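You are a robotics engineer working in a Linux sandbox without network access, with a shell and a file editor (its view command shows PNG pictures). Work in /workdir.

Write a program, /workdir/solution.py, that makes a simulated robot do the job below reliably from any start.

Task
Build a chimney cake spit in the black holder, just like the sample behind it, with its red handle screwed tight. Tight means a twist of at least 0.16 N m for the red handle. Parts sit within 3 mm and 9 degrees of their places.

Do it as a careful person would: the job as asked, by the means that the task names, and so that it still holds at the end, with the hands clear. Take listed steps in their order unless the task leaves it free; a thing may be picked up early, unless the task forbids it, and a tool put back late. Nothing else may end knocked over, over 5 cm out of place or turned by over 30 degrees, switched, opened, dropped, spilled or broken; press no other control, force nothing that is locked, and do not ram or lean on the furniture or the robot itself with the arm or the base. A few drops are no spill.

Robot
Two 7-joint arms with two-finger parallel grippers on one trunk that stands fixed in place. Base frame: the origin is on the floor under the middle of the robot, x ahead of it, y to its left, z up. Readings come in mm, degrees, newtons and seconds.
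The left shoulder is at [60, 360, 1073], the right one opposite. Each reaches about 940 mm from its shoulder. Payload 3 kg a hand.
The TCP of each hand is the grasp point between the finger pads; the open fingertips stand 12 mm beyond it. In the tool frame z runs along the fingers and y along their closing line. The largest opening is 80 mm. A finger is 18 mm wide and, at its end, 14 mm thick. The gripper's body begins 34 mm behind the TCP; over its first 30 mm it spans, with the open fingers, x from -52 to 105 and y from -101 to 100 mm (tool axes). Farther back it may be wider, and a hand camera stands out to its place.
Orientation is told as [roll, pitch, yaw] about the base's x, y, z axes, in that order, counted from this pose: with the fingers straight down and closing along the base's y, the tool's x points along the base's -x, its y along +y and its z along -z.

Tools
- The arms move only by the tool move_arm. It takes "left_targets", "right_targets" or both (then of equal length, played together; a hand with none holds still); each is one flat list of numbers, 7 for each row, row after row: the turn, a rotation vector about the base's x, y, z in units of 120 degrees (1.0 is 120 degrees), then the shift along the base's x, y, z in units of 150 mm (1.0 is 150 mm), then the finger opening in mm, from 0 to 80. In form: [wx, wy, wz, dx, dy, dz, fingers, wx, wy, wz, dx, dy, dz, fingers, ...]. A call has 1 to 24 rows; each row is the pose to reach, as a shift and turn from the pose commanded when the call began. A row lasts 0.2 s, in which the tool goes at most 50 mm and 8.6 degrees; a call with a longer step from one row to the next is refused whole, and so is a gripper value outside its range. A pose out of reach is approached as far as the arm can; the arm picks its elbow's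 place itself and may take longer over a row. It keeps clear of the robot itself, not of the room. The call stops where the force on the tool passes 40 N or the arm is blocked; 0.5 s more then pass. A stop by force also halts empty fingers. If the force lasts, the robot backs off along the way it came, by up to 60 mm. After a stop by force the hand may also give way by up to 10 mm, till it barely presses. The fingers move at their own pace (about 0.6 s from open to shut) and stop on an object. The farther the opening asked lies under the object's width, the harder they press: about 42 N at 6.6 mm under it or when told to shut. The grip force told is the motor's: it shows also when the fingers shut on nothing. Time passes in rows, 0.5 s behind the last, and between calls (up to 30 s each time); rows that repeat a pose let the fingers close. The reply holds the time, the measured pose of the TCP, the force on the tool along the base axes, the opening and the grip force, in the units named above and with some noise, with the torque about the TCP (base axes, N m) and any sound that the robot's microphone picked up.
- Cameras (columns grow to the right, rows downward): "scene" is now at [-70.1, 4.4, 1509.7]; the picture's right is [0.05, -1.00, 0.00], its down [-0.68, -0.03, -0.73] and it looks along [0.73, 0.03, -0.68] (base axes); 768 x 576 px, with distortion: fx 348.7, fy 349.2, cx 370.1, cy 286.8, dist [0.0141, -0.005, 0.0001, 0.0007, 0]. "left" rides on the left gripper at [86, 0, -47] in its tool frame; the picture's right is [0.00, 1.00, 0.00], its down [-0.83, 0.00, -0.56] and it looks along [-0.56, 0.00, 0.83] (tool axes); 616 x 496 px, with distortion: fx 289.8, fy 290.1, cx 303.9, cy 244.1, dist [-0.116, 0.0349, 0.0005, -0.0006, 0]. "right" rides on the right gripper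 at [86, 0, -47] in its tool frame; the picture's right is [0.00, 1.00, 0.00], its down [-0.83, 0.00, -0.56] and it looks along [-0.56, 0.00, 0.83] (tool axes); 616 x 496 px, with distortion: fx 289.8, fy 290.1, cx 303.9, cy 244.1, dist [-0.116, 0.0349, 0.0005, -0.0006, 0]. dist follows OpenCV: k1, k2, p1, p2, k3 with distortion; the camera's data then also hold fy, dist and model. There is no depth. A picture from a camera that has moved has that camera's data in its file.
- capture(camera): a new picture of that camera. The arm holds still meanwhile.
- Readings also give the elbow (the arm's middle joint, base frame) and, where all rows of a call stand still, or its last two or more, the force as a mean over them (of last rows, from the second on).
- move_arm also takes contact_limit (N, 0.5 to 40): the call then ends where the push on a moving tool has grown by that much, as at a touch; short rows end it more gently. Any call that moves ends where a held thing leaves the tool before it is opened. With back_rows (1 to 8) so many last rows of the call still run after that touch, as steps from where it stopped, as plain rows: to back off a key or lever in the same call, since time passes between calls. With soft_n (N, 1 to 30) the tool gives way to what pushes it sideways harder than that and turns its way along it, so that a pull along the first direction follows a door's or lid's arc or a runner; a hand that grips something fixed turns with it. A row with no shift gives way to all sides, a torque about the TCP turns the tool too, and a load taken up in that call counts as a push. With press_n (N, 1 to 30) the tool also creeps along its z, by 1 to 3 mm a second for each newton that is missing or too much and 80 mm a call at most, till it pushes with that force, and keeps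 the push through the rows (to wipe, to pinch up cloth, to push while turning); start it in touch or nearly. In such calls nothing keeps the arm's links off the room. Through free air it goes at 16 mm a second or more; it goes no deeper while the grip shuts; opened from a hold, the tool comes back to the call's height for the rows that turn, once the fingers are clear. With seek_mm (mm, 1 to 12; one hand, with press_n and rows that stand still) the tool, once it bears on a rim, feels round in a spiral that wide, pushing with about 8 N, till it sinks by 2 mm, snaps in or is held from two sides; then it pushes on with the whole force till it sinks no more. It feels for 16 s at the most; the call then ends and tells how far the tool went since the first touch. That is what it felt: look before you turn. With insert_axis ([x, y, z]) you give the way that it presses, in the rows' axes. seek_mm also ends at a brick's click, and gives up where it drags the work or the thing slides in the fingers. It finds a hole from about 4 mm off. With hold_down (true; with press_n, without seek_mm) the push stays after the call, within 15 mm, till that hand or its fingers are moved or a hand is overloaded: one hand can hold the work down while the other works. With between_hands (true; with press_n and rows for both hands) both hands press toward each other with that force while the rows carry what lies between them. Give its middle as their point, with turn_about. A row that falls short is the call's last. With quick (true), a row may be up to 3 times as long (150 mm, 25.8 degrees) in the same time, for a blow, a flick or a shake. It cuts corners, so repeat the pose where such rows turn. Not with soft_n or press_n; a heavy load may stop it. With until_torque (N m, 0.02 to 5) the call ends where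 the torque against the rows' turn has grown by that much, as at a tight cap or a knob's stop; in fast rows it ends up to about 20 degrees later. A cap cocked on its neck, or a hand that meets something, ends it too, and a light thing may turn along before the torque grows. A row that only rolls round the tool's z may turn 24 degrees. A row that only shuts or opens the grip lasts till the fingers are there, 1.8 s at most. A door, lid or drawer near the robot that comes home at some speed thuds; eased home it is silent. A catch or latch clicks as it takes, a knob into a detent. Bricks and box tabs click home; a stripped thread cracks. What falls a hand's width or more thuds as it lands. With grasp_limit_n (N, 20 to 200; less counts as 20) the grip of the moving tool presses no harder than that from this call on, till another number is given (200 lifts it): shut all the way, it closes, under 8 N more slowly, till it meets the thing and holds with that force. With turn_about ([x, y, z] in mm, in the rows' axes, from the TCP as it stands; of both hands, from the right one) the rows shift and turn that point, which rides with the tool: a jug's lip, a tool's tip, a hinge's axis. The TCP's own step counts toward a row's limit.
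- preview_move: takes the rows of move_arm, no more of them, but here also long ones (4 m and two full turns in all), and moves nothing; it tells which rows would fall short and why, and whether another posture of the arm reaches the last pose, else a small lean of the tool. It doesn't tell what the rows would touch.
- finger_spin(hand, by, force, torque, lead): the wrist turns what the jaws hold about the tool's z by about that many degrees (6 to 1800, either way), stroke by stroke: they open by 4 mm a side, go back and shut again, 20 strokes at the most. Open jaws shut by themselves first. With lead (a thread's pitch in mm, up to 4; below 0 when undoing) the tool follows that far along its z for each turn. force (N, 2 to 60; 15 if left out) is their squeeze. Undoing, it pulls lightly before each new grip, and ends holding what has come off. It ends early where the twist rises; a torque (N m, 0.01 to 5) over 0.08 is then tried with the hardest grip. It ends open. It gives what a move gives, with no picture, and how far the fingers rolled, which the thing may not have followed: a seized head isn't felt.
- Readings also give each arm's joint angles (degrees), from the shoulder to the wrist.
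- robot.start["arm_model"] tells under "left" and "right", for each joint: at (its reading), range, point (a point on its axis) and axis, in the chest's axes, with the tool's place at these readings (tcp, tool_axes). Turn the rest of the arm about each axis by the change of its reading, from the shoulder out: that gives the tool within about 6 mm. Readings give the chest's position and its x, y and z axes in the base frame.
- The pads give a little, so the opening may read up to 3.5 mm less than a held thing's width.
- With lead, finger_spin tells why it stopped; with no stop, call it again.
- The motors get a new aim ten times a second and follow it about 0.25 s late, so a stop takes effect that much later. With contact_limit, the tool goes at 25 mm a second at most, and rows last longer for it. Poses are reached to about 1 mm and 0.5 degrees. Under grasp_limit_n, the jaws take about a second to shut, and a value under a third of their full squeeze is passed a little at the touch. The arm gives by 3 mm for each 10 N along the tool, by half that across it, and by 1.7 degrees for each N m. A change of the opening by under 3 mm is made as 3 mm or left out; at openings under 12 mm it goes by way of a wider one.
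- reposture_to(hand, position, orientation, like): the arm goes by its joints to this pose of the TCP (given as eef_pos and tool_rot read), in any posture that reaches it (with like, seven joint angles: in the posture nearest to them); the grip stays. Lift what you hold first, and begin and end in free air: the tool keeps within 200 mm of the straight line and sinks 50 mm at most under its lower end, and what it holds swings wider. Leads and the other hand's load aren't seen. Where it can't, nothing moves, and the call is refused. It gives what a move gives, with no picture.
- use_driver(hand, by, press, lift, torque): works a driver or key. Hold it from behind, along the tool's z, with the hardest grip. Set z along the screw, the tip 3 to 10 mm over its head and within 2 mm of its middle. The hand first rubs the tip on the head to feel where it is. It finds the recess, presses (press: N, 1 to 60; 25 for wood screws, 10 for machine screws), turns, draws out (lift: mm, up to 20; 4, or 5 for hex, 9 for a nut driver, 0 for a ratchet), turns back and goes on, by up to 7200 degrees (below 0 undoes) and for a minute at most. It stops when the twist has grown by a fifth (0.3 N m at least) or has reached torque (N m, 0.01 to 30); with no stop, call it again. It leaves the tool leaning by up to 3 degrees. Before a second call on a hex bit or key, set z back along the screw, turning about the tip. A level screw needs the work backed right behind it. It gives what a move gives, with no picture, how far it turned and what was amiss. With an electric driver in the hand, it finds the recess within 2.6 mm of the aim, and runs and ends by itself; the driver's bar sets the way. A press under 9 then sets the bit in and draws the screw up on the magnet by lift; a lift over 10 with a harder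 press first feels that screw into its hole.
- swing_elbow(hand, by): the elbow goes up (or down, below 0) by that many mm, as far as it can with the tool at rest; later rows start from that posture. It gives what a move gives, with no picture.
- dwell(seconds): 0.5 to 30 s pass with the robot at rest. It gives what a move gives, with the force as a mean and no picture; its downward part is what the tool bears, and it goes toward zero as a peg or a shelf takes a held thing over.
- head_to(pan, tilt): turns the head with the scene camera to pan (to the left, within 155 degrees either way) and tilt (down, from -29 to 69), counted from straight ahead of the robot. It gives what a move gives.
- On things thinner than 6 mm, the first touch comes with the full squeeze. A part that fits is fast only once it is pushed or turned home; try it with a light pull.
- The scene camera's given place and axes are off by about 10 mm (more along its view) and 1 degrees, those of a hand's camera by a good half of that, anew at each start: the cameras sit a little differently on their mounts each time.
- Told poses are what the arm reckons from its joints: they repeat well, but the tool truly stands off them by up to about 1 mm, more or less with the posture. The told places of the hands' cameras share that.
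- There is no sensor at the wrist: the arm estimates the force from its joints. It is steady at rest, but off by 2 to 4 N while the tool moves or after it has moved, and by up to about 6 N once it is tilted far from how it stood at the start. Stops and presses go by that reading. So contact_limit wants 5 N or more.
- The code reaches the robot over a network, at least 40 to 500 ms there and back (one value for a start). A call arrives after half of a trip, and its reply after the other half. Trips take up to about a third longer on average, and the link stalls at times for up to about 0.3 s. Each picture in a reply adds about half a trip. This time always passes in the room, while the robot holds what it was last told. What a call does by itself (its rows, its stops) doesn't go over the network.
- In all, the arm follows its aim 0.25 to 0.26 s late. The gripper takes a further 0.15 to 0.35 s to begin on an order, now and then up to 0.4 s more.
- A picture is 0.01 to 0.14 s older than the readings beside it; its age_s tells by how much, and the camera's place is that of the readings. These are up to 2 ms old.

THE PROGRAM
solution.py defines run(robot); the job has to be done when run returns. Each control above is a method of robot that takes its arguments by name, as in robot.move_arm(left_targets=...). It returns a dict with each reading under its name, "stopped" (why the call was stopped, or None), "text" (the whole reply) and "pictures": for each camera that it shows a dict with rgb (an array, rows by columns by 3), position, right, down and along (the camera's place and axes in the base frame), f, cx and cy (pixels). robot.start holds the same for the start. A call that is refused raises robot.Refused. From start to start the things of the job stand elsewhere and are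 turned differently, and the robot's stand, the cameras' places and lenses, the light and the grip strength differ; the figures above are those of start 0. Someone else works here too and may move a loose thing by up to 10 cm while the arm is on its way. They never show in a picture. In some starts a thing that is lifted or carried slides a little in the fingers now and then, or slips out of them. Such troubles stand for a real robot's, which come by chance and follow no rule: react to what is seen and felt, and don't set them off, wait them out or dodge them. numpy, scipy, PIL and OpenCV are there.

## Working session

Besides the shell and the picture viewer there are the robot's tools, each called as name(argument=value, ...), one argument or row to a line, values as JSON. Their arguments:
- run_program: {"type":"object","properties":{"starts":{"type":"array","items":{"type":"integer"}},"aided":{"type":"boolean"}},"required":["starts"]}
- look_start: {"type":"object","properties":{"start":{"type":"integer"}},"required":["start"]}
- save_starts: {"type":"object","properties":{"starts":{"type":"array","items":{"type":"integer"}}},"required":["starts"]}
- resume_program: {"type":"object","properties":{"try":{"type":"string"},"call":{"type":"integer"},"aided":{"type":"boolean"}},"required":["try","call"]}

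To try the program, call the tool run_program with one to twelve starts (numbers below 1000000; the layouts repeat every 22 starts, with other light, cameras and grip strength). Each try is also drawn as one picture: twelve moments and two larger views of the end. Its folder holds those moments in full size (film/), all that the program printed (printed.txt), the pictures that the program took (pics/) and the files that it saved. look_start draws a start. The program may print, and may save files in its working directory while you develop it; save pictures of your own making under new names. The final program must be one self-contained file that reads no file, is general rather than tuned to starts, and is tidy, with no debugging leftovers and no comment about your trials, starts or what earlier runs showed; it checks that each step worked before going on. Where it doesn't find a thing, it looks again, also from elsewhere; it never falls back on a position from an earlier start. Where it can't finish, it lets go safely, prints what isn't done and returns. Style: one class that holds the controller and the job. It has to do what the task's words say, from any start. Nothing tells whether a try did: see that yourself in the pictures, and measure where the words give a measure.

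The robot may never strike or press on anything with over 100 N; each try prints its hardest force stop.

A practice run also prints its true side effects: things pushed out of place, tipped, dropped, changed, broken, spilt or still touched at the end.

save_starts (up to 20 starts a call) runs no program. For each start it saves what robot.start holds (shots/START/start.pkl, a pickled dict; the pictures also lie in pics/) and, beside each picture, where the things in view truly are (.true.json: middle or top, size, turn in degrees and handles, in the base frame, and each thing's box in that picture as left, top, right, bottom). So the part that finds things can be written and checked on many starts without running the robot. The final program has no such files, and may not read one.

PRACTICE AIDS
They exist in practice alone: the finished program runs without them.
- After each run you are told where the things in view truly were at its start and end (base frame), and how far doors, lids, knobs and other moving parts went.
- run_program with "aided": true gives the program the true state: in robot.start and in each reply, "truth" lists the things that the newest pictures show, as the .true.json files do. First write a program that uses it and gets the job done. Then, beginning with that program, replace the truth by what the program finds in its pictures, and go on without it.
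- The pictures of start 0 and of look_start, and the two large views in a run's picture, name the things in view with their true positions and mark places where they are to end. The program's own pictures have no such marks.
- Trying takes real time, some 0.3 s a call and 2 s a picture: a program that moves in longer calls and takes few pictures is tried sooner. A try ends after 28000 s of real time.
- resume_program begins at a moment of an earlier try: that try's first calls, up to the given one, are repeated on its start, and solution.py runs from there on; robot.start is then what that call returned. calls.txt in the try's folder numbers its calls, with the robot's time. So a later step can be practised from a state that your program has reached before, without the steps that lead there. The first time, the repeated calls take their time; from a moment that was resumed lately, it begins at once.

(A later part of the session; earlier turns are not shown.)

```bash
cd /workdir && cat mk.sh && wc src/* dev/hook.py && cat src/a_geo.py
```

```text
#!/bin/sh
cd /workdir; cat src/a_geo.py src/b_vis.py src/c_job.py > solution.py
[ "$1" = final ] || cat dev/hook.py >> solution.py
python3 -c "import solution"
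  234  1348 10600 src/a_geo.py
  220  1409 10766 src/b_vis.py
  692  4012 35352 src/c_job.py
   81   390  5269 dev/hook.py
 1227  7159 61987 total
"""Builds the chimney cake spit in the black holder and screws its red handle tight.

Lengths are in mm, angles in degrees and forces in N. A pose is a 4 x 4 matrix, in the base frame
unless said otherwise. A thing's own frame lies in the middle of its underside, with z up its axis.
Things are found by matching the edges of their shapes to the hand cameras' pictures.
"""
import itertools
from types import SimpleNamespace as Record

import cv2
import numpy as np
from scipy.optimize import least_squares
from scipy.spatial.transform import Rotation

UP = np.array([0.0, 0.0, 1.0])


# ------------------------------------------------------------------------------------------ poses

def pose(position=(0, 0, 0), turn=(0, 0, 0)):
    """The pose with this position and rotation vector."""
    matrix = np.eye(4)
    matrix[:3, :3] = cv2.Rodrigues(np.radians(np.asarray(turn, float)))[0]
    matrix[:3, 3] = position
    return matrix


def tool_pose(position, yaw, lean):
    """The tool with its fingers leaning from straight down toward the direction yaw."""
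    return pose(position, yaw * UP) @ pose(turn=(0, 180 - lean, 0))


def yaw_of(tool):
    return wrapped(bearing(tool[:, 1]) - 90)


def lean_of(tool):
    return np.degrees(np.arctan2(-tool[2, 0], -tool[2, 2]))


def shifted(matrix, shift):
    result = matrix.copy()
    result[:3, 3] += shift
    return result


def carried(matrix, points):
    """Points given in the frame of a pose, in the frame around it."""
    return np.asarray(points) @ matrix[:3, :3].T + matrix[:3, 3]


def within(matrix, points):
    """Points given in the frame around a pose, in its own."""
    return (np.asarray(points) - matrix[:3, 3]) @ matrix[:3, :3]


def unit(vectors):
    return vectors / (np.linalg.norm(vectors, axis=-1, keepdims=True) + 1e-12)


def heading(yaw):
    return np.array([np.cos(np.radians(yaw)), np.sin(np.radians(yaw)), 0.0])


def bearing(vector):
    return np.degrees(np.arctan2(vector[1], vector[0]))


def wrapped(angle, period=360):
    return (angle + period / 2) % period - period / 2


def difference(start, end):
    """The shift and the rotation vector that lead from one pose to another."""
    turn = Rotation.from_matrix(end[:3, :3] @ start[:3, :3].T).as_rotvec(degrees=True)
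    return end[:3, 3] - start[:3, 3], turn


def steps(start, end, step, turn_step, middle_yaw):
    """Evenly spaced tool poses on the straight way from start (left out) to end.

    The yaw keeps within half a turn of middle_yaw, so that the wrist goes round the way it can.
    """
    first, last = (wrapped(yaw_of(tool) - middle_yaw) for tool in (start, end))
    shift = end[:3, 3] - start[:3, 3]
    tilt = difference(start, pose(turn=(first - last) * UP) @ end)[1]
    turn = np.linalg.norm(tilt + (last - first) * UP)
    count = int(np.ceil(max(np.linalg.norm(shift) / step, turn / turn_step, 1)))
    return [pose(start[:3, 3] + share * shift, share * (last - first) * UP) @ pose(turn=share * tilt)
            @ shifted(start, -start[:3, 3]) for share in np.arange(1, count + 1) / count]


def lattice(*axes):
    return np.stack(np.meshgrid(*axes, indexing="ij"), -1).reshape(-1, len(axes)).astype(float)


# ----------------------------------------------------------------------------------------- shapes

def polygon(radii, angles):
    return np.reshape(radii, (-1, 1)) * np.c_[np.cos(np.radians(angles)), np.sin(np.radians(angles))]


ROUND = polygon(1.0, np.arange(0, 360, 6))
SQUARE = polygon(2 ** 0.5, np.arange(45, 360, 90))
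TEETH = polygon(np.tile([24, 28, 28, 24], 20), lattice(range(0, 360, 18), (-7, -2.2, 2.2, 7)).sum(1))


def solid(outline, profile, place=(0, 0, 0)):
    """An outline swept along z; profile lists its (scale, height) from the bottom up.

    Each edge of the mesh is kept as its two ends and the normals of its two faces.
    """
    scale, height = np.array([(0, profile[0][1]), *profile, (0, profile[-1][1])], float).T
    rings = np.dstack([np.outer(scale, outline[:, 0]), np.outer(scale, outline[:, 1]),
                       np.outer(height, np.ones(len(outline)))]) + place
    ahead = np.roll(rings, -1, 1)
    normals = unit(np.cross(ahead[1:] - rings[:-1], rings[1:] - ahead[:-1]))
    rims = np.stack([rings[1:-1], ahead[1:-1], normals[:-1], normals[1:]], 2)
    ribs = np.stack([rings[:-1], rings[1:], np.roll(normals, 1, 1), normals], 2)[1:-1]
    border = np.linspace(outline, np.roll(outline, -1, 0), 20, endpoint=False).reshape(-1, 2)
    radii = np.interp(np.arange(360), bearing(border.T), np.hypot(*border.T), period=360)
    return Record(edges=np.vstack([rims.reshape(-1, 4, 3), ribs.reshape(-1, 4, 3)]), radii=radii,
                  scale=scale[1:-1], height=height[1:-1], place=np.array(place, float),
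                  outline=outline, profile=profile, flat=False)


def mouth(half_width, height):
    """The mouth of a square hole in a top face."""
    rim = solid(SQUARE, [(half_width, height - 0.1), (half_width, height)])
    rim.edges = rim.edges[(rim.edges[:, :2, 2] == height).all(1)]
    rim.edges[:, 2] = -UP
    rim.flat = True
    return rim


def shape(name, colour, core, symmetry, solids, least=0.5, blur=0.5):
    """A thing made of solids.

    core: radius, bottom and top of a cylinder in it that shows its colour from all sides.
    symmetry: the turn about its axis after which it looks the same (0 for any turn).
    least: the likeness from which a picture, blurred by so many pixels, is taken to show it.
    """
    radius, bottom, top = core
    edges = np.vstack([part.edges for part in solids])
    cloud = np.linspace(edges[:, 0], edges[:, 1], 30).reshape(-1, 3)
    return Record(name=name, colour=colour, symmetry=symmetry, solids=solids, least=least, blur=blur, edges=edges,
                  core=np.c_[polygon(radius, np.arange(0, 360, 30)), np.tile(np.linspace(bottom, top, 3), 4)],
                  cloud=cloud[np.unique(cloud // (7, 7, 5), axis=0, return_index=True)[1]], height=cloud[:, 2].max())


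def raised(form, height):
    return [solid(part.outline, part.profile, part.place + height * UP) for part in form.solids if not part.flat]


COG = shape("brass cog", "brass", (20, 6, 10), 90,
            [solid(TEETH, [(1, 0), (1, 10)]), solid(ROUND, [(12.5, 10), (12.5, 18)]), mouth(5.4, 18)], least=0.25)
SMOOTH_COG = shape(COG.name, "brass", (20, 6, 10), 90,  # as it looks from afar
                   [solid(ROUND, [(26.3, 0), (26.3, 10)]), *COG.solids[1:]], least=0.4, blur=2.5)
ROLLER = shape("wooden roller", "wood", (18, 6, 58), 90,
               [solid(ROUND, [(23.8, 0), (25, 1.2), (25, 60.8), (23.8, 62)]), mouth(5.4, 62)])
DISC = shape("guard disc", "steel", (22, 1, 3), 90,
             [solid(ROUND, [(29, 0), (29, 3), (12.5, 3), (12.5, 14)]), mouth(5.4, 14)])
HANDLE = shape("red handle", "red", (8, 26, 68), 0,
               [solid(ROUND, [(12, 0), (12, 16), (11.3, 16), (13.4, 22), (14.8, 35), (15, 50), (14.8, 65),
                              (12.7, 73), (9.5, 75)])])
SPINDLE = shape("square spindle", "steel", (1, 45, 170), 90,
                [solid(SQUARE, [(5, 0), (5, 194), (3.1, 199)]), solid(ROUND, [(13, 25), (13, 30)]),
                 solid(ROUND, [(3.8, 199), (3.8, 215)])], least=0.25)
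BLOCK = shape("spindle block", "wood", (33, 10, 29), 90, [solid(SQUARE, [(40, 0), (40, 30)])])
HOLDER = shape("black holder", "black", (17, 5, 32), 180,
               [solid(SQUARE, [(22, 4), (22, 34)]), mouth(5.7, 34),
                solid(SQUARE * (30, 40), [(1, 0), (1, 4)]), solid(SQUARE * (12, 62.2), [(1, 0), (1, 3.2)]),
                *(solid(ROUND, [(4.6, 3.2), (4.6, 6.1)], (0, y, 0)) for y in (-52.3, 52.3))])

STUB = 25  # the spindle's end below its collar
COLLAR_TOP = 30
TAPER = 194  # where its square begins to narrow
STACK = [COG, ROLLER, DISC, ROLLER, DISC, HANDLE]
SEATS = COLLAR_TOP + np.cumsum([0] + [form.height for form in STACK[:-1]]) + (0, 0, 0, 0, 0, 1)  # along the spindle

SAMPLE = shape("sample spit", "wood", (18, 75, 120), 0,
               [part for form, seat in zip(STACK[1:], SEATS[1:]) for part in raised(form, seat + 17)], least=0.4)
SAMPLE.cloud = np.vstack([SAMPLE.cloud] + [np.c_[radius * ROUND, np.full(len(ROUND), height)]
                                           for radius, height in ((30, 55), (50, 50), (70, 50), (86, 30), (86, 10))])


def middle(form, place):
    return carried(place, form.height / 2 * UP)


def is_upright(place):
    return place[2, 2] > 0.8


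def upright_poses(form):
    """The poses in which the shape stands at the origin."""
    return [pose(turn=yaw * UP) for yaw in range(0, form.symmetry or 1, 6)]


def fallen_poses(form):
    """The other poses in which a part can lie on the table, with its middle over the origin."""
    tilt, height, yaws = {COG.name: (180, 9, range(0, 90, 6)), DISC.name: (180, 7, range(0, 90, 6)),
                          ROLLER.name: (90, 25, range(0, 180, 6)), HANDLE.name: (90, 15, range(0, 360, 6)),
                          SPINDLE.name: (92.8, 9.2, range(0, 360, 2))}[form.name]
    return [pose(height * UP, yaw * UP) @ pose(turn=(0, tilt, 0)) @ pose(-form.height / 2 * UP) for yaw in yaws]


def inside(form, points):
    """Which points lie within the shape, clear of its surface."""
    result = np.zeros(len(points), bool)
    for part in form.solids:
        x, y, z = (points - part.place).T
        near = np.flatnonzero((z > part.height[0] + 0.2) & (z < part.height[-1] - 0.2))
        limit = part.radii[np.rint(bearing((x[near], y[near]))).astype(int) % 360]
        result[near] |= np.hypot(x[near], y[near]) < limit * np.interp(z[near], part.height, part.scale) - 0.3
    return result


def contour(form, eye, count):
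    """Points on the edges that an eye sees, with the edges' directions; all in the shape's frame."""
    start, end, first, second = form.edges.transpose(1, 0, 2)
    sight = unit(eye - start)
    faces_first, faces_second = (first * sight).sum(1) > 0, (second * sight).sum(1) > 0
    bend = (first * second).sum(1)
    drawn = np.where(bend < -0.99, faces_second, (faces_first != faces_second) | (faces_first & (bend < 0.75)))
    start, run = start[drawn], (end - start)[drawn]
    lengths = np.linalg.norm(run, axis=1)
    spots = (np.arange(count) + 0.5) / count * lengths.sum()
    index = np.searchsorted(lengths.cumsum(), spots)
    points = start[index] + run[index] * ((lengths.cumsum()[index] - spots) / lengths[index])[:, None]
    rays = points[:, None] + unit(eye - points)[:, None] * np.geomspace(0.8, 70, 14)[:, None]
    seen = ~inside(form, rays.reshape(-1, 3)).reshape(count, -1).any(1)
    return points[seen], unit(run[index][seen])
```

```bash
cd /workdir && cat src/b_vis.py && cat dev/hook.py && cat dev/ed.py
```

```text
# ----------------------------------------------------------------------------------------- vision

# Ranges of log(red / green), log(green / blue) and log(green), each counted from the table's own.
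COLOURS = {
    "brass": ((0.0, 0.9, -1.2), (0.7, 9, 9)),
    "wood": ((0.2, 0.3, -1.0), (0.65, 1.3, 9)),
    "red": ((0.7, -9, -9), (9, 9, 9)),
    "black": ((-9, -9, -9), (0.45, 0.7, -0.45)),
    "steel": ((0.03, 0.0, -0.7), (0.3, 0.4, 9)),
}
MOUNT_SPREAD = np.array([4, 4, 8, 0.6, 0.6, 0.6])
GAMMA = 1.8


def make_view(picture, mount, gap):
    """A hand camera's picture, made ready for matching.

    mount is the camera's correction: a shift and a rotation vector in its own frame.
    """
    left, _, right = np.linalg.svd(np.column_stack([picture[axis] for axis in ("right", "down", "along")]))
    told = pose(picture["position"])
    told[:3, :3] = left @ right
    rgb = np.asarray(picture["rgb"], np.float32)
    view = Record(told=told, mount=mount, edge_maps={}, colour_maps={}, image=cv2.GaussianBlur(rgb, (0, 0), 0.7),
                  light=cv2.GaussianBlur((rgb / 255) ** GAMMA, (0, 0), 0.7),
                  focal=np.array([picture["f"], picture.get("fy", picture["f"])]),
                  centre=np.array([picture["cx"], picture["cy"]]), dist=picture.get("dist", np.zeros(5)))
    view.free = np.zeros(rgb.shape[:2], np.float32)
    view.free[3:-3, 3:-3] = 1
    if gap is not None:
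        for side in (-1, 1):
            finger = np.vstack([lattice((-11, 11), (gap / 2 - 3, gap / 2 + 15), (15, -10)),
                                lattice((-15, 15), (gap / 2 + 3, gap / 2 + 45), (-34,))]) * (1, side, 1)
            outline = project(view, carried(told @ np.linalg.inv(CAMERA_IN_TOOL), finger))
            cv2.fillConvexPoly(view.free, cv2.convexHull(outline.astype(np.int32)), 0)
    return view


CAMERA_IN_TOOL = np.array([[0, -0.827, -0.562, 86], [1, 0, 0, 0], [0, -0.562, 0.827, -47], [0, 0, 0, 1]])


def camera_pose(view):
    return view.told @ pose(view.mount[:3], view.mount[3:6])


def project(view, points):
    """Pixels of points in the base frame; far outside the picture for those behind the camera."""
    local = within(camera_pose(view), points)
    depth = np.maximum(local[..., 2], 0.3 * np.hypot(local[..., 0], local[..., 1]) + 1e-6)
    x, y = local[..., 0] / depth, local[..., 1] / depth
    k1, k2, p1, p2, k3 = view.dist
    square = x * x + y * y
    radial = 1 + square * (k1 + square * (k2 + square * k3))
    bent = np.stack([x * radial + 2 * p1 * x * y + p2 * (square + 2 * x * x),
                     y * radial + 2 * p2 * x * y + p1 * (square + 2 * y * y)], -1)
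    return bent * view.focal + view.centre


def sample(image, pixels):
    """The image's values at a two-dimensional array of pixels; 0 outside it."""
    return cv2.remap(image, pixels.astype(np.float32), None, cv2.INTER_LINEAR)


def projected_edges(view, points, directions):
    """Pixels of edge points, and the normals of the edges in the picture."""
    pixels = project(view, points)
    along = unit(project(view, points + 0.1 * directions) - pixels)
    return pixels, along[..., ::-1] * (1, -1)


def tints(rgb):
    red, green, blue = np.moveaxis(np.log(rgb + 4), -1, 0)
    return np.stack([red - green, green - blue, green], -1)


def colour_map(view, colour):
    """1 where the picture has that colour, else 0."""
    if colour not in view.colour_maps:
        low, high = COLOURS[colour]
        tint = tints(view.image) - view.table_tint
        view.colour_maps[colour] = ((tint > low) & (tint < high)).all(2) * view.free
    return view.colour_maps[colour]


def edge_map(view, blur):
    """For each pixel cos and sin of twice the gradient's angle, faded where the gradient is weak."""
    if blur not in view.edge_maps:
        smooth = np.log(cv2.GaussianBlur(view.image, (0, 0), blur) + 40)
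        gx, gy = (cv2.Sobel(smooth, cv2.CV_32F, *order, scale=1 / 8) for order in ((1, 0), (0, 1)))
        xx, yy, xy = (gx * gx).sum(2), (gy * gy).sum(2), (gx * gy).sum(2)
        weight = view.free / (xx + yy + (0.06 / (1 + blur)) ** 2)
        view.edge_maps[blur] = np.dstack([(xx - yy) * weight, 2 * xy * weight, view.free])
    return view.edge_maps[blur]


def edge_scores(view, form, place, shifts, blur, count=150):
    """How well the picture shows the shape's edges (up to 1), for each shift from that pose."""
    points, directions = contour(form, within(place, camera_pose(view)[:3, 3]), count)
    points = carried(place, points)
    nx, ny = projected_edges(view, points, directions @ place[:3, :3].T)[1].T
    found = sample(edge_map(view, blur), project(view, points + np.asarray(shifts)[:, None]))
    total = found[..., 0] @ (nx * nx - ny * ny) + found[..., 1] @ (2 * nx * ny)
    return total / np.maximum(found[..., 2].sum(1), 0.6 * len(points))


def likeness(view, form, place):
    return edge_scores(view, form, place, [(0, 0, 0)], form.blur, 400)[0]


def colour_share(view, form, place):
    return sample(colour_map(view, form.colour), project(view, carried(place, form.core))[None]).mean()


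def match_edges(view, form, place, reach):
    """Pairs points on the shape's edges with the picture's edges within reach pixels of them."""
    points, directions = contour(form, within(place, camera_pose(view)[:3, 3]), 500)
    pixels, normals = projected_edges(view, carried(place, points), directions @ place[:3, :3].T)
    offsets = np.arange(-reach - 1, reach + 1.01, 0.5)
    across = pixels[:, None] + offsets[:, None] * normals[:, None]
    along = (normals[:, ::-1] * (1, -1))[:, None]
    profile = sum(sample(view.light, across + side * along) for side in (-1, 0, 1)) / 3
    slope = np.linalg.norm(profile[:, 2:] - profile[:, :-2], axis=2)
    before, middle, after = slope[:, :-2], slope[:, 1:-1], slope[:, 2:]
    contrast = middle / GAMMA / (profile[:, 2:-2].mean(2) + (40/255)**GAMMA)
    merit = np.where((middle >= before) & (middle > after) & (contrast > 0.03), contrast / (contrast + 0.1), 0)
    best = np.arange(len(points)), (merit * np.exp(-(offsets[2:-2] / reach) ** 2)).argmax(1)
    fine = 0.25 * (after - before)[best] / np.maximum((2 * middle - before - after)[best], 1e-6)
    found = pixels + (offsets[2:-2][best[1]] + fine)[:, None] * normals
    good = (merit[best] > 0) & (sample(view.free, across).min(1) > 0.99)
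    return Record(view=view, points=points[good], pixels=found[good], normals=(normals * merit[best][:, None] ** 0.5)[good])


def misfit(matches, place):
    return np.concatenate([((project(m.view, carried(place, m.points)) - m.pixels) * m.normals).sum(1) for m in matches])


def fit(views, form, place, spread, frame=None, reaches=(5, 3, 2, 2), mount=None, matches=None):
    """The pose near this one that fits the pictures best.

    spread tells how far it may be expected to shift along and turn about the axes of frame (its own,
    if none is given). With mount, that camera correction is fitted along, in place.
    The edges are matched anew for each of the reaches, except where first matches are given.
    """
    frame = place if frame is None else frame
    rest = np.linalg.inv(frame) @ place
    spread = np.r_[spread, MOUNT_SPREAD * (mount is not None)]
    loose = np.eye(12)[spread > 0] * spread

    def placed(values):
        change = values @ loose
        if mount is not None:
            mount[:] = change[6:]
        return frame @ pose(change[:3], change[3:6]) @ rest

    def errors(values, pairs, scale):
        off = misfit(pairs, placed(values)) / scale
        return np.r_[np.sign(off) * np.sqrt(np.log1p(off * off)), values]

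    values = np.zeros(len(loose))
    for reach in reaches:
        pairs = matches or [match_edges(view, form, placed(values), reach) for view in views]
        values = least_squares(errors, values, args=(pairs, reach / 3), xtol=1e-3, ftol=1e-4).x
        matches = None
    return placed(values)


def search(view, form, rests, spots, most):
    """Up to so many poses at which the picture shows the shape, the best first.

    rests are the poses that it can have at the origin; they are tried at each of the spots.
    """
    colours = colour_map(view, form.colour)

    def coloured(candidates, points, share):
        return np.vstack([chunk[sample(colours, project(view, points + chunk[:, None])).mean(1) > share]
                          for chunk in np.array_split(candidates, 4) if len(chunk)] + [np.zeros((0, 3))])

    if abs(rests[0][2, 2]) < 0.5:
        spots = coloured(spots, middle(form, rests[0])[None], 0.5)
    else:
        spots = coloured(spots, carried(rests[0], form.core), 0.5)
    trials = []
    for rest in rests:
        likely = coloured(spots, carried(rest, form.core), 0.6)
        cells = likely // 80 @ (1, 1000, 0)
        for cell in np.unique(cells):
            group = likely[cells == cell]
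            scores = edge_scores(view, form, shifted(rest, group.mean(0)), group - group.mean(0), max(form.blur, 1.2))
            trials.append((scores.max(), shifted(rest, group[scores.argmax()])))
    found = []
    for _, place in sorted(trials, key=lambda trial: -trial[0]):
        if len(found) < most + 2 and all(np.linalg.norm(middle(form, place) - middle(form, other)) > 30 for _, other in found):
            place = fit([view], form, place, (4, 4, 0, 0, 0, 10), pose(middle(form, place)), (3, 2))
            found.append((likeness(view, form, place), place))
    DEBUG.append((form.name,[(round(a,2),b[:2,3].round()) for a,b in found]))
    return [place for score, place in sorted(found, key=lambda trial: -trial[0]) if score > form.least][:most]

DEBUG=[]

def loose_match(view, form, place):
    """Matches the shape's edges in a picture whose camera may be off by a few centimetres."""
    shifts = lattice(np.arange(-27, 28, 1.5), np.arange(-27, 28, 1.5), np.arange(-32, 33, 4)) @ view.told[:3, :3].T
    scores = edge_scores(view, form, place, shifts, 1.5)
    fits = [fit([view], form, shifted(place, shifts[index]), (3, 3, 3, 1, 1, 2)) for index in np.argsort(-scores)[:4]]
    return match_edges(view, form, max(fits, key=lambda trial: likeness(view, form, trial)), 2)


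def in_sight(view, form, place):
    """The share of the shape that lies in the picture and isn't hidden by the fingers."""
    return sample(view.free, project(view, carried(place, form.cloud))[None]).mean()


def with_bore(view, form, place):
    """The pose turned about its axis so that the square hole is as the picture shows it."""
    hole = Record(solids=[], edges=form.solids[-1].edges, blur=0.5)
    turned = max((place @ pose(turn=yaw * UP) for yaw in range(-45, 45, 5)), key=lambda p: likeness(view, hole, p))
    turned = fit([view], hole, turned, (1, 1, 0, 0, 0, 10), reaches=(2, 2))
    return shifted(turned, place[:3, 3] - turned[:3, 3])



# ---- dev hook
import pickle, traceback
np.set_printoptions(precision=1, suppress=True, linewidth=200)
class Dev(SpitBuilder):
    shots=[]; log=[]; tag=[]; truth=[]
    def say(s,*a):
        s.log.append('%6.1f '%s.reading.get('clock',0)+' '*len(s.tag)+' '.join(str(x) for x in a))
    def look(s):
        cap=s.robot.capture; got={}
        class R:
            def __getattr__(_,k): return getattr(rob,k)
            def capture(_,**k): got.update(cap(**k)); return got
        rob=s.robot; s.robot=R()
        try: v=SpitBuilder.look(s)
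        finally: s.robot=rob
        p=dict(got['pictures'][s.hand]); p['rgb']=cv2.imencode('.png',p['rgb'])[1]
        s.truth=got.get('truth') or []
        s.shots.append(dict(tag=list(s.tag),hand=s.hand,pic=p,truth=s.truth,tool=s.tool(),gap=s.gap(),mount=s.mount[s.hand],tint=v.table_tint,table=s.table,
            held=s.held and (s.held.form.name,s.held.in_tool.copy()),holder=s.holder,built=[(f.name,z) for f,z in s.built]))
        s.say('pic',len(s.shots)-1,np.round(s.reading[s.hand+'_joint angles']).astype(int))
        return v
    def err(s,form,place):
        c=carried(place,(0,0,form.height/2))
        T=[t for t in s.truth if t['name']==form.name]
        if not T: return '%s at %s'%(form.name[:4],place[:3,3])
        t=min(T,key=lambda t:np.linalg.norm(c-t['centre']))
        return '%s at %s err %s yaw %.0f tilt %.0f/%s'%(form.name[:4],place[:3,3],c-t['centre'],wrapped(bearing(place[:,0])-t['yaw'],90) if form.symmetry else 0,np.degrees(np.arccos(min(1,place[2,2]))),t['tilt'])
def short(a):
    if isinstance(a,Record): return getattr(a,'name',None) or (a.form.name if hasattr(a,'form') else 'rec')
    if isinstance(a,np.ndarray) and a.shape==(4,4): return '%s y%.0f l%.0f'%(a[:3,3],wrapped(bearing(a[:,1])-90),np.degrees(np.arccos(np.clip(-a[2,2],-1,1))))
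    if isinstance(a,(tuple,list)): return ' '.join(map(short,a))
    if isinstance(a,float): return '%.2f'%a
    return str(a)[:150]
def wrap(name):
    f=getattr(SpitBuilder,name)
    def g(s,*a,**k):
        before=s.held and s.held.in_tool.copy()
        if name not in QUIET: s.say(name,s.hand,*map(short,a))
        s.tag.append(name+':'+','.join(map(short,a[:2])) if name not in QUIET else name)
        try: r=f(s,*a,**k)
        except RuntimeError as e:
            if not hasattr(e,'seen'): e.seen=1; s.say('!! ERROR',str(e)[:200],'in','>'.join(t.split(',')[0][:22] for t in s.tag))
            raise
        finally: s.tag.pop()
        if name=='play':
            x=[l for l in s.reading['text'].split('\n') if not l.startswith(('left','right','chest','head','clock','stop'))]
            if x: s.say('!! text',x)
            if not r and np.linalg.norm(difference(s.tool(),s.aim[s.hand])[0])>6: s.say('!! off',*difference(s.aim[s.hand],s.tool()),s.reading[s.hand+'_joint angles'],s.reading[s.hand+'_elbow'],s.reading[s.hand+'_ft_force'])
            if r: s.say('stop',r[:120],short(s.tool()),s.reading[s.hand+'_ft_force'],s.reading[s.hand+'_moment'])
        elif name=='sense_grip':
            d=s.held.in_tool@np.linalg.inv(before)
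            s.say('!! slid' if np.linalg.norm(d[:3,3])>2 or abs(d[0,2])>.05 else '  ->',short(r),'slide',*difference(np.eye(4),d),s.err(s.held.form,s.tool()@s.held.in_tool),'NOM',s.err(s.held.form,s.tool()@before).split('err')[-1])
        elif name=='close_look': s.say('  ->' if r else '  -> moved',r and s.err(r.form,r.place))
        elif name=='take_stock': s.say('  stock',*['%s%s'%(t.form.name[:4],t.place[:2,3].round().astype(int)) for t in s.things])
        elif name=='calibrate': s.say('  ->',s.holder[s.hand][:3,3],s.mount[s.hand])
        elif name.startswith('plan'): s.say(*(('  ->' if is_upright(r.thing.place) else '!! fallen '+name,r.hand,'cost %.1f'%r.cost,short(r.thing.place@r.grip),'turn',r.turn) if r else ['!! no plan']))
        elif name=='height_over_seat': s.say('  -> seat' if r is not None else '!! not on spit',a[0].name,short(r),short(DEBUG[-1]))
        elif name=='take': s.say('  -> took' if r else '!! take failed',a[0].thing.form.name)
        elif name=='engage': s.say('!! pecked' if r.any() else '  -> in',s.held.form.name,r)
        elif r is not None or name=='height_on_spit': s.say('  ->',name,short(r))
        return r
    setattr(Dev,name,g)
QUIET=('play','take_stock')
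for n in 'play travel feel take_stock survey calibrate sense_grip height_over_seat plan plan_aside close_look take pick engage pass_taper guide_down release put_on install screw set_down let_go_safely turn_over'.split():
    if hasattr(SpitBuilder,n): wrap(n)
def run(robot):
    global print
    print=lambda *a:None
    d=Dev(robot)
    try: d.build()
    except RuntimeError:
        try:
            robot.dwell(seconds=5); d.held=None; d.survey(d.hand); d.say('!! after',[(t['name'][:5],t['centre'],t['tilt']) for t in d.truth if t['tilt']])
        except Exception: pass
    except Exception: d.say('!! CRASH',traceback.format_exc()[-700:])
    open('log.txt','w').write('\n'.join(d.log)+'\n'); pickle.dump(d.shots,open('shots.pkl','wb'))
    del print
    print('\n'.join([' '.join(l.split())[:200] if 'CRASH' not in l else l for l in d.log if '!!' in l][:12]))
    print('clock',d.reading['clock'],'feels',sum(' feel ' in l and '->' not in l for l in d.log))
class F:
    def __init__(s,f): s.f='/workdir/'+f; s.s=open(s.f).read()
    def __enter__(s): return s
    def __exit__(s,t,*a):
        if t is None: open(s.f,'w').write(s.s)
    def __call__(s,a,b):
        assert s.s.count(a)==1,(a,s.s.count(a)); s.s=s.s.replace(a,b)
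    def span(s,a,z,b):
        assert s.s.count(a)==1,(a,s.s.count(a)); i=s.s.index(a); j=s.s.index(z,i+1) if z else len(s.s); s.s=s.s[:i]+b+s.s[j:]
```

```bash
cd /workdir && sed -n 1,420p src/c_job.py
```

```text
# ------------------------------------------------------------------------------------------ robot

SIDES = {"left": 1, "right": -1}
TABLE_GUESS = 740  # a usual table height; the true one is measured at the holder
REACH = 712  # from the shoulder to the wrist
SURVEYS = ((610, 160, 0), (660, 330, -25), (560, 60, 30), (690, 120, 0))  # x, y outward and yaw of the hand
GUIDE_LEAN = 57  # leaning this far, the hand passes down beside the spindle

# How each part is held: heights of the TCP over its underside and leans (the best first), the height
# when it lies on its side, the fingers' opening on the way, and the part's width.
GRIPS = {
    SPINDLE.name: Record(heights=(110, 130), leans=(56,), lying=105, opening=40, width=10),
    COG.name: Record(heights=(25.5,), leans=(20, 10, 30), opening=45, width=25),
    DISC.name: Record(heights=(18.3,), leans=(20, 10, 28), opening=45, width=25),
    ROLLER.name: Record(heights=(44, 54), leans=(30, 20, 40, 48), lying=40, opening=72, width=50),
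    HANDLE.name: Record(heights=(49,), leans=(25, 15, 35, 45), lying=42, opening=52, width=30),
}


def hand_boxes(opening):
    """The hand as boxes in the tool frame: their middles and half sizes."""
    inner = opening / 2
    boxes = [((-19, 19), (-101, 101), (-50, -34)), ((-32, 32), (-101, 101), (-110, -50)),
             ((-52, 100), (-30, 30), (-85, -48)), ((100, 111), (-30, 30), (-85, -64)),
             ((-46, 46), (-46, 46), (-160, -110)), ((-60, 60), (-60, 60), (-260, -160))]
    for side in (-1, 1):
        boxes += [((-9, 9), (side * inner, side * (inner + 14)), (-10, 12)),
                  ((-12, 12), (side * inner, side * (inner + 35)), (-34, -10))]
    boxes = np.array(boxes, float)
    return boxes.mean(2), np.ptp(boxes, axis=2) / 2


def between_pads(in_tool):
    """A part's pose in the tool frame, with its axis brought midway between the fingers."""
    axis = in_tool[:3, 2]
    result = pose(turn=np.degrees(np.cross(axis, unit(axis * (1, 0, 1))))) @ in_tool
    result[1, 3] = 0
    return result


def shoulder(hand):
    return np.array([60.0, 360.0 * SIDES[hand], 1073.0])


def outward(hand, place):
    """The direction from the shoulder to a pose."""
    return bearing(place[:3, 3] - shoulder(hand))


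def spare_reach(hand, tool):
    x, y, z = within(tool, shoulder(hand))
    return REACH - np.hypot(np.hypot(x, y) - 88, z + 207)


class SpitBuilder:
    """The controller and the job. A step that goes wrong raises RuntimeError and is tried again."""

    def __init__(self, robot):
        self.robot = robot
        self.reading = robot.start
        self.aim = {hand: self.tool(hand) for hand in SIDES}
        self.opening = {hand: 80.0 for hand in SIDES}
        self.mount = {hand: np.zeros(6) for hand in SIDES}
        self.table_tint = {}
        self.table = TABLE_GUESS
        self.holder = {}  # as each hand measures it
        self.things = []  # what is known to stand on the table
        self.built = []  # what is in its place on the holder: (shape, height along the spindle)
        self.hand = None  # the hand at work; the other one is parked
        self.held = None

    # --- moving

    def tool(self, hand=None):
        hand = hand or self.hand
        turn = Rotation.from_euler("xyz", self.reading[hand + "_tool_rot"], degrees=True).as_rotvec(degrees=True)
        return pose(self.reading[hand + "_eef_pos"], turn) @ pose(turn=(0, 180, 0))

    def gap(self):
        return self.reading[self.hand + "_finger_gap"]

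    def way(self, poses, step, turn_step):
        """The poses, a step apart, that lead from the first of these through the others."""
        return [place for ends in zip(poses, poses[1:]) for place in steps(*ends, step, turn_step, -65 * SIDES[self.hand])]

    def play(self, way, **options):
        """Sends the poses as rows. Returns why the robot stopped, or None."""
        hand = self.hand
        for first in range(0, len(way), 21):
            rows = []
            for place in way[first:first + 21]:
                shift, turn = difference(self.aim[hand], place)
                rows += [*turn / 120, *shift / 150, self.opening[hand]]
            self.reading = self.robot.move_arm(**{hand + "_targets": [float(value) for value in rows]}, **options)
            self.aim[hand] = place
            if self.reading["stopped"]:
                self.aim[hand] = self.tool()
                return self.reading["stopped"]
        return None

    def move(self, *goals, step=40, turn_step=8, settle=0, **options):
        """Goes through free air by these poses."""
        way = self.way([self.aim[self.hand], *goals], step, turn_step)
        stopped = self.play(way + way[-1:] * settle, **options)
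        if stopped:
            raise RuntimeError(stopped)
        if np.linalg.norm(difference(self.tool(), way[-1])[0]) > 8:
            self.aim[self.hand] = self.tool()
            raise RuntimeError("the arm fell short")

    def move_exactly(self, goal):
        for _ in range(3):
            self.move(goal, settle=3)
            if np.linalg.norm(difference(self.tool(), goal)[0][:2]) < 0.45:
                break
            self.aim[self.hand] = self.tool()

    def feel(self, goal, step=5, limit=8):
        """Goes straight toward a pose until something is touched. Returns the way that was left."""
        start = self.aim[self.hand]
        stopped = self.play(self.way([start, goal], step, 2), contact_limit=limit)
        if not stopped:
            return 0.0
        if "changed" not in stopped:
            raise RuntimeError(stopped)
        direction = unit(difference(start, goal)[0])
        left = difference(self.tool(), goal)[0] @ direction
        self.aim[self.hand] = shifted(goal, -left * direction)
        return left

    def set_fingers(self, opening, force=200):
        self.opening[self.hand] = opening
        self.play([self.aim[self.hand]], grasp_limit_n=force)

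    def use(self, hand):
        """Parks the other hand, and goes on with this one."""
        if self.hand not in (None, hand):
            self.park()
        self.hand = hand

    def park(self):
        self.travel(tool_pose((440, 470 * SIDES[self.hand], self.table + 330), 0, 0))

    def raise_elbow(self):
        """Brings the arm back into its upright posture, with the tool where it is."""
        joints = self.reading[self.hand + "_joint angles"]
        if abs(joints[2]) > 15:
            inward = -SIDES[self.hand] * outward(self.hand, self.tool())
            self.reading = self.robot.reposture_to(
                hand=self.hand, position=list(self.reading[self.hand + "_eef_pos"]),
                orientation=list(self.reading[self.hand + "_tool_rot"]), like=[inward, 0, 0, 125, 0, 60, inward])
            self.aim[self.hand] = self.tool()

    # --- keeping clear

    def spindle_place(self, hand=None):
        return (self.holder.get(hand or self.hand)) @ pose((0, 0, HOLDER.height - STUB))

    def obstacles(self, without=None, spit=True):
        """Points on all that the hand must not hit."""
        clouds = [carried(thing.place, thing.form.cloud) for thing in self.things if thing is not without]
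        if spit:
            clouds += [carried(shifted(self.spindle_place(), seat * UP), form.cloud) for form, seat in self.built]
        return np.vstack([np.zeros((1, 3))] + clouds)

    def clearance(self, tool, opening, cloud, held=None):
        """The least distance of the hand, and of what it holds, from the points."""
        middles, halves = hand_boxes(opening)
        local = within(tool, cloud)
        local = local[(abs(local - (25, 0, -124)) < (135, 150, 185)).all(1)]
        beyond = abs(local[:, None] - middles) - halves
        least = (np.linalg.norm(np.maximum(beyond, 0), axis=2) + np.minimum(beyond.max(2), 0)).min(initial=50)
        if held:
            x, y, z = within(tool @ held.in_tool, cloud).T
            radial = np.hypot(x, y) - held.form.cloud[:, 0].max()
            least = min(least, np.maximum(radial, np.maximum(-z, z - held.form.height)).min(),
                        carried(tool @ held.in_tool, held.form.cloud)[:, 2].min() - self.table)
        return least

    def headroom(self, tool):
        """How far the hand's body and camera stand over the table."""
        middles, halves = (boxes[:6] for boxes in hand_boxes(0))
        return (carried(tool, middles)[:, 2] - halves @ abs(tool[2, :3])).min() - self.table

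    def travel(self, goal, settle=0):
        """Goes to a pose by the shortest of some simple routes that keeps clear of everything."""
        hand, start, cloud = self.hand, self.aim[self.hand], self.obstacles()
        opening = self.gap() if self.held else max(self.opening[hand], self.gap())

        def margin(tool):
            return min(self.clearance(tool, opening, cloud, self.held), self.headroom(tool), 30 + 5 * spare_reach(hand, tool))

        def length(route):
            return np.linalg.norm(np.diff([place[:3, 3] for place in [start] + route], axis=0), axis=1).sum()

        routes = [[goal]]
        for level, back in itertools.product((0, 150, 220, 290, 360), (0, 70, 150)):
            first, second = (shifted(end, max(self.table + level - end[2, 3], 0) * UP - back * heading(outward(hand, end)))
                             for end in (start, goal))
            routes += [[first, goal], [second, goal], [first, second, goal]]
        best, best_lack = None, np.inf
        for route in sorted(routes, key=length):
            way = self.way([start] + route, 20, 8)
            ramp = 3 * np.arange(len(way))
            wanted = np.minimum(28, np.minimum(margin(start) + ramp, margin(goal) + ramp[::-1]) - 1)
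            lack = 0
            for place, least in zip(way, wanted):
                lack = max(lack, least - margin(place))
                if lack >= best_lack:
                    break
            if lack < best_lack:
                best, best_lack = route, lack
            if lack <= 0:
                break
        if best_lack > 20:
            raise RuntimeError("there is no clear way")
        self.move(*best, step=25 if self.held else 45, settle=settle)

    # --- looking

    def look(self):
        hand = self.hand
        view = make_view(self.robot.capture(camera=hand)["pictures"][hand], self.mount[hand],
                         None if self.held else self.gap())
        if hand not in self.table_tint:
            pixels = project(view, self.table_spots(10))[None]
            self.table_tint[hand] = np.median(tints(sample(view.image, pixels)[sample(view.free, pixels) > 0.99]), 0)
        view.table_tint = self.table_tint[hand]
        return view

    def table_spots(self, spacing):
        return lattice(np.arange(520, 1100, spacing), np.arange(-480, 480, spacing), [self.table])

    def viewpoint(self, target, distance, yaw, lean):
        """The tool's pose from which the camera looks straight at a point; farther off where that isn't clear."""
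        tool, cloud = tool_pose(target, yaw, lean), self.obstacles()
        for extra in range(0, 200, 20):
            place = tool @ pose(-carried(CAMERA_IN_TOOL, (0, 0, distance + extra)))
            if self.clearance(place, 80, cloud) > 30 and spare_reach(self.hand, place) > 0:
                break
        return place

    def known(self, form):
        return [thing for thing in self.things if thing.form is form]

    def take_stock(self, view, fallen=None):
        """Brings the list of things on the table up to date with what this picture shows.

        Parts of the shape fallen are also looked for on their side or on their head.
        """
        eye, spots = camera_pose(view)[:3, 3], self.table_spots(3)
        spots = spots[np.linalg.norm(spots - eye, axis=1) < 2.2 * (eye[2] - self.table)]
        for form in (HOLDER, SAMPLE, BLOCK, SPINDLE, COG, ROLLER, DISC, HANDLE):
            count = self.loose_count(form)
            if count == 0 or (form is HOLDER and self.holder) or (form is SAMPLE and self.built):
                continue
            if form is SPINDLE:
                stands = [fit([view], form, block.place @ pose((BLOCK.height - STUB) * UP), (1, 1, 0, 0, 0, 0), reaches=(3, 2))
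                          for block in self.known(BLOCK) if block.view is view]
                places = [place for place in stands if likeness(view, form, place) > form.least]
            else:
                places = search(view, SMOOTH_COG if form is COG else form, upright_poses(form), spots, count)
            if form is fallen and len(places) < count:
                places += search(view, SMOOTH_COG if form is COG else form, fallen_poses(form), spots, 1)
            found = [Record(form=form, view=view, place=with_bore(view, form, place)) for place in places
                     if in_sight(view, form, place) > (0.9 if form.height < 100 else 0.4)]
            kept = [thing for thing in self.known(form)
                    if all(np.linalg.norm(thing.place[:2, 3] - new.place[:2, 3]) > 45 for new in found)
                    and not self.is_gone(view, thing)]
            self.things = [thing for thing in self.things if thing.form is not form] + (found + kept)[:count]

    @staticmethod
    def is_gone(view, thing):
        """Whether the picture shows that a loose thing has left its place."""
        form, place = thing.form, thing.place
        return (form.name in GRIPS and in_sight(view, form, place) > 0.95 and likeness(view, form, place) < 0.15
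                and (form.colour == "steel" or colour_share(view, form, place) < 0.3))

    def loose_count(self, form):
        return max(sum(part is form for part in STACK), 1) - sum(part is form for part, _ in self.built)

    def survey(self, hand, spot=SURVEYS[0], fallen=None):
        """Looks over the table from above."""
        x, y, yaw = spot
        self.use(hand)
        self.opening[hand] = 80.0
        self.travel(tool_pose((x, y * SIDES[hand], self.table + 320), yaw * SIDES[hand], 8), settle=2)
        self.take_stock(self.look(), fallen)
        self.raise_elbow()

    def find(self, form):
        """Looks from one place after the other until such a thing is known to be on the table."""
        for spot in SURVEYS:
            for hand in sorted(SIDES, key=lambda name: name != self.hand):
                if len(self.known(form)) >= self.loose_count(form):
                    return
                self.survey(hand, spot, form if form.name in GRIPS else None)
        if not self.known(form):
            raise RuntimeError(f"the {form.name} is not to be seen")

    def calibrate(self):
        """Measures the holder, and the place of the hand's camera, from several sides."""
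        hand, holder, views = self.hand, self.known(HOLDER)[0], []
        self.mount[hand][:] = 0
        for distance, yaw, lean in ((260, 0, 0), (160, 50, 0), (120, -20, 25), (130, 10, 45), (160, -70, 0)):
            target = holder.place[:3, 3] + (30 + 0.5 * lean) * UP
            self.travel(self.viewpoint(target, distance, yaw * SIDES[hand], lean), settle=3)
            views.append(self.look())
        place = fit(views, HOLDER, holder.place, (10, 10, 10, 0, 0, 5), reaches=(20, 3, 2, 2), mount=self.mount[hand],
                    matches=[loose_match(view, HOLDER, holder.place) for view in views])
        if min(likeness(view, HOLDER, place) for view in views) < 0.25:
            raise RuntimeError("the holder could not be measured")
        self.holder[hand] = holder.place = place
        self.table = np.mean([place[2, 3] for place in self.holder.values()])

    def sense_grip(self):
        """Looks whether the part has slid or tipped in the fingers, and takes that into account."""
        held, form, tool, view = self.held, self.held.form, self.tool(), self.look()
        if not self.is_holding():
            raise RuntimeError(f"the {form.name} has left the fingers")
        expected = tool @ held.in_tool
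        slides = lattice(np.arange(-10, 11), np.arange(-36, 13)) @ [np.cross(tool[:3, 1], UP), UP]
        trials = []
        for tip in np.arange(-24, 25, 1.5):
            place = tool @ pose(turn=(0, tip, 0)) @ held.in_tool
            scores = edge_scores(view, form, place, slides, 1.2, 300)
            trials.append((scores.max(), shifted(place, slides[scores.argmax()])))
        fits = [fit([view], form, place, (2, 0.3, 2, 0.3, 3, 0.3), tool, (4, 3, 2))
                for _, place in sorted(trials, key=lambda trial: -trial[0])[:4]]
        slid = max(fits, key=lambda trial: likeness(view, form, trial))
        still = fit([view], form, expected, (0.3, 0.3, 0.3, 0.3, 0, 0.3), tool, (4, 3, 2))
        if likeness(view, form, slid) > likeness(view, form, still) + 0.1 or np.linalg.norm(difference(still, expected)[0]) > 2.5:
            held.in_tool = between_pads(np.linalg.inv(tool) @ slid)
        return likeness(view, form, slid), likeness(view, form, still)

    def height_over_seat(self, form, seat):
        """Looks at a part's seat. Returns how far over it the part is seen, or None if it isn't there."""
        seated = shifted(self.spindle_place(), seat * UP)
        form = SMOOTH_COG if form is COG else form
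        self.opening[self.hand] = 80.0
        for aside in (0, 35, -35):
            target = seated[:3, 3] + min(form.height / 2, 60) * UP
            self.travel(self.viewpoint(target, 190, outward(self.hand, seated) + aside, 25), settle=2)
            view = self.look()
            lifts = np.outer(np.arange(-4, 9, 0.5), UP)
            place = shifted(seated, lifts[edge_scores(view, form, seated, lifts, max(form.blur, 1.2), 300).argmax()])
            place = fit([view], form, place, (0.7, 0.7, 3, 0, 0, 0), reaches=(3, 2))
            DEBUG.append((likeness(view, form, place), colour_share(view, form, place)))
            if likeness(view, form, place) > 0.35 and (form.colour == "steel" or colour_share(view, form, place) > 0.6):
                return place[2, 3] - seated[2, 3]
        return None

    # --- planning

    def strain(self, hand, tools, opening, cloud):
        """The cost of these poses: it grows as they come near things or near the ends of the arm's ranges."""
        reach = min(spare_reach(hand, tool) for tool in tools)
        twist = wrapped(SIDES[hand] * (yaw_of(tools[0]) - outward(hand, tools[0])) + 45) - 45
        if reach < 0 or not -190 < twist < 100:
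            return np.inf
        room = min(self.clearance(tool, opening, cloud) for tool in tools)
        if room < 4:
            return np.inf
        return 120 / room + 40 / (reach + 10) + (twist / 70) ** 2

    @staticmethod
    def approach(thing, grasp):
        """The poses that lead to a grasp: where the part is looked at, and where the last straight way begins."""
        if not is_upright(thing.place):
            return shifted(grasp, 100 * UP), shifted(grasp, 50 * UP)
        if thing.form is SPINDLE:
            ahead = heading(yaw_of(grasp))
            return tool_pose(grasp[:3, 3] - 80 * ahead + 30 * UP, yaw_of(grasp), 28), shifted(grasp, -40 * ahead)
        return shifted(grasp, 60 * UP - 60 * grasp[:3, 2]), shifted(grasp, 50 * UP)

    def grips(self, thing):
        """The ways to take hold of a thing, the best first, each as the tool's poses at different yaws in its frame."""
        spec = GRIPS[thing.form.name]
        if is_upright(thing.place):
            yaws = np.arange(0, 360, 90 if thing.form is SPINDLE else 10)
            return [[tool_pose(height * UP, yaw, lean) for yaw in yaws]
                    for height, lean in itertools.product(spec.heights, spec.leans)]
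        upward = thing.place[2, :3]
        lift = max(self.table + 17 - carried(thing.place, spec.lying * UP)[2], 0)
        return [[tool_pose(spec.lying * UP + lift * upward, bearing(-upward), lean)] for lean in (56, 48)]

    def pick_cost(self, hand, thing, grip, cloud):
        grasp = thing.place @ grip
        if self.headroom(grasp) < 5:
            return np.inf
        return self.strain(hand, [grasp, *self.approach(thing, grasp)], GRIPS[thing.form.name].opening, cloud)

    def place_cost(self, hand, form, seat, grip, cloud):
        """The cost of holding a part so over the spit, and at the end of its way down."""
        spindle, opening = self.spindle_place(hand), GRIPS[form.name].opening
        over = shifted(spindle, ((STUB if form is SPINDLE else SPINDLE.height) + 35) * UP) @ grip
        low = shifted(spindle, seat * UP) @ grip
        twist = wrapped(yaw_of(over) - outward(hand, over))
        if abs(twist) > 70:
            return np.inf
        if form is SPINDLE or seat + grip[2, 3] > SPINDLE.height - 22:
            return self.strain(hand, [over, low], opening, cloud) + (twist / 35) ** 2
        guided = self.strain(hand, [over, tool_pose(low[:3, 3], yaw_of(low), GUIDE_LEAN)], opening, cloud)
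        return min(guided, 20 + self.strain(hand, [over], opening, cloud)) + (twist / 35) ** 2

    def plan(self, things, seat):
        """Chooses the thing, the hand, the grip and the part's turn on the spit. None if nothing will do."""
        form, best = things[0].form, None
        for thing, hand in itertools.product(things, SIDES):
            around, beside = self.obstacles(thing), self.obstacles(thing, spit=False)
            for rank, grips in enumerate(self.grips(thing)):
                for grip in grips:
                    cost = self.pick_cost(hand, thing, grip, around) + 0.5 * rank + 0.5 * (hand != self.hand)
                    for turn in range(0, 360, form.symmetry or 20):
                        if cost < (best.cost - 2.5 if best else np.inf):
                            total = cost + self.place_cost(hand, form, seat, pose(turn=turn * UP) @ grip, beside)
                            if total < (best.cost if best else np.inf):
                                best = Record(cost=total, thing=thing, hand=hand, grip=grip, turn=turn, aside=None)
        return best
```

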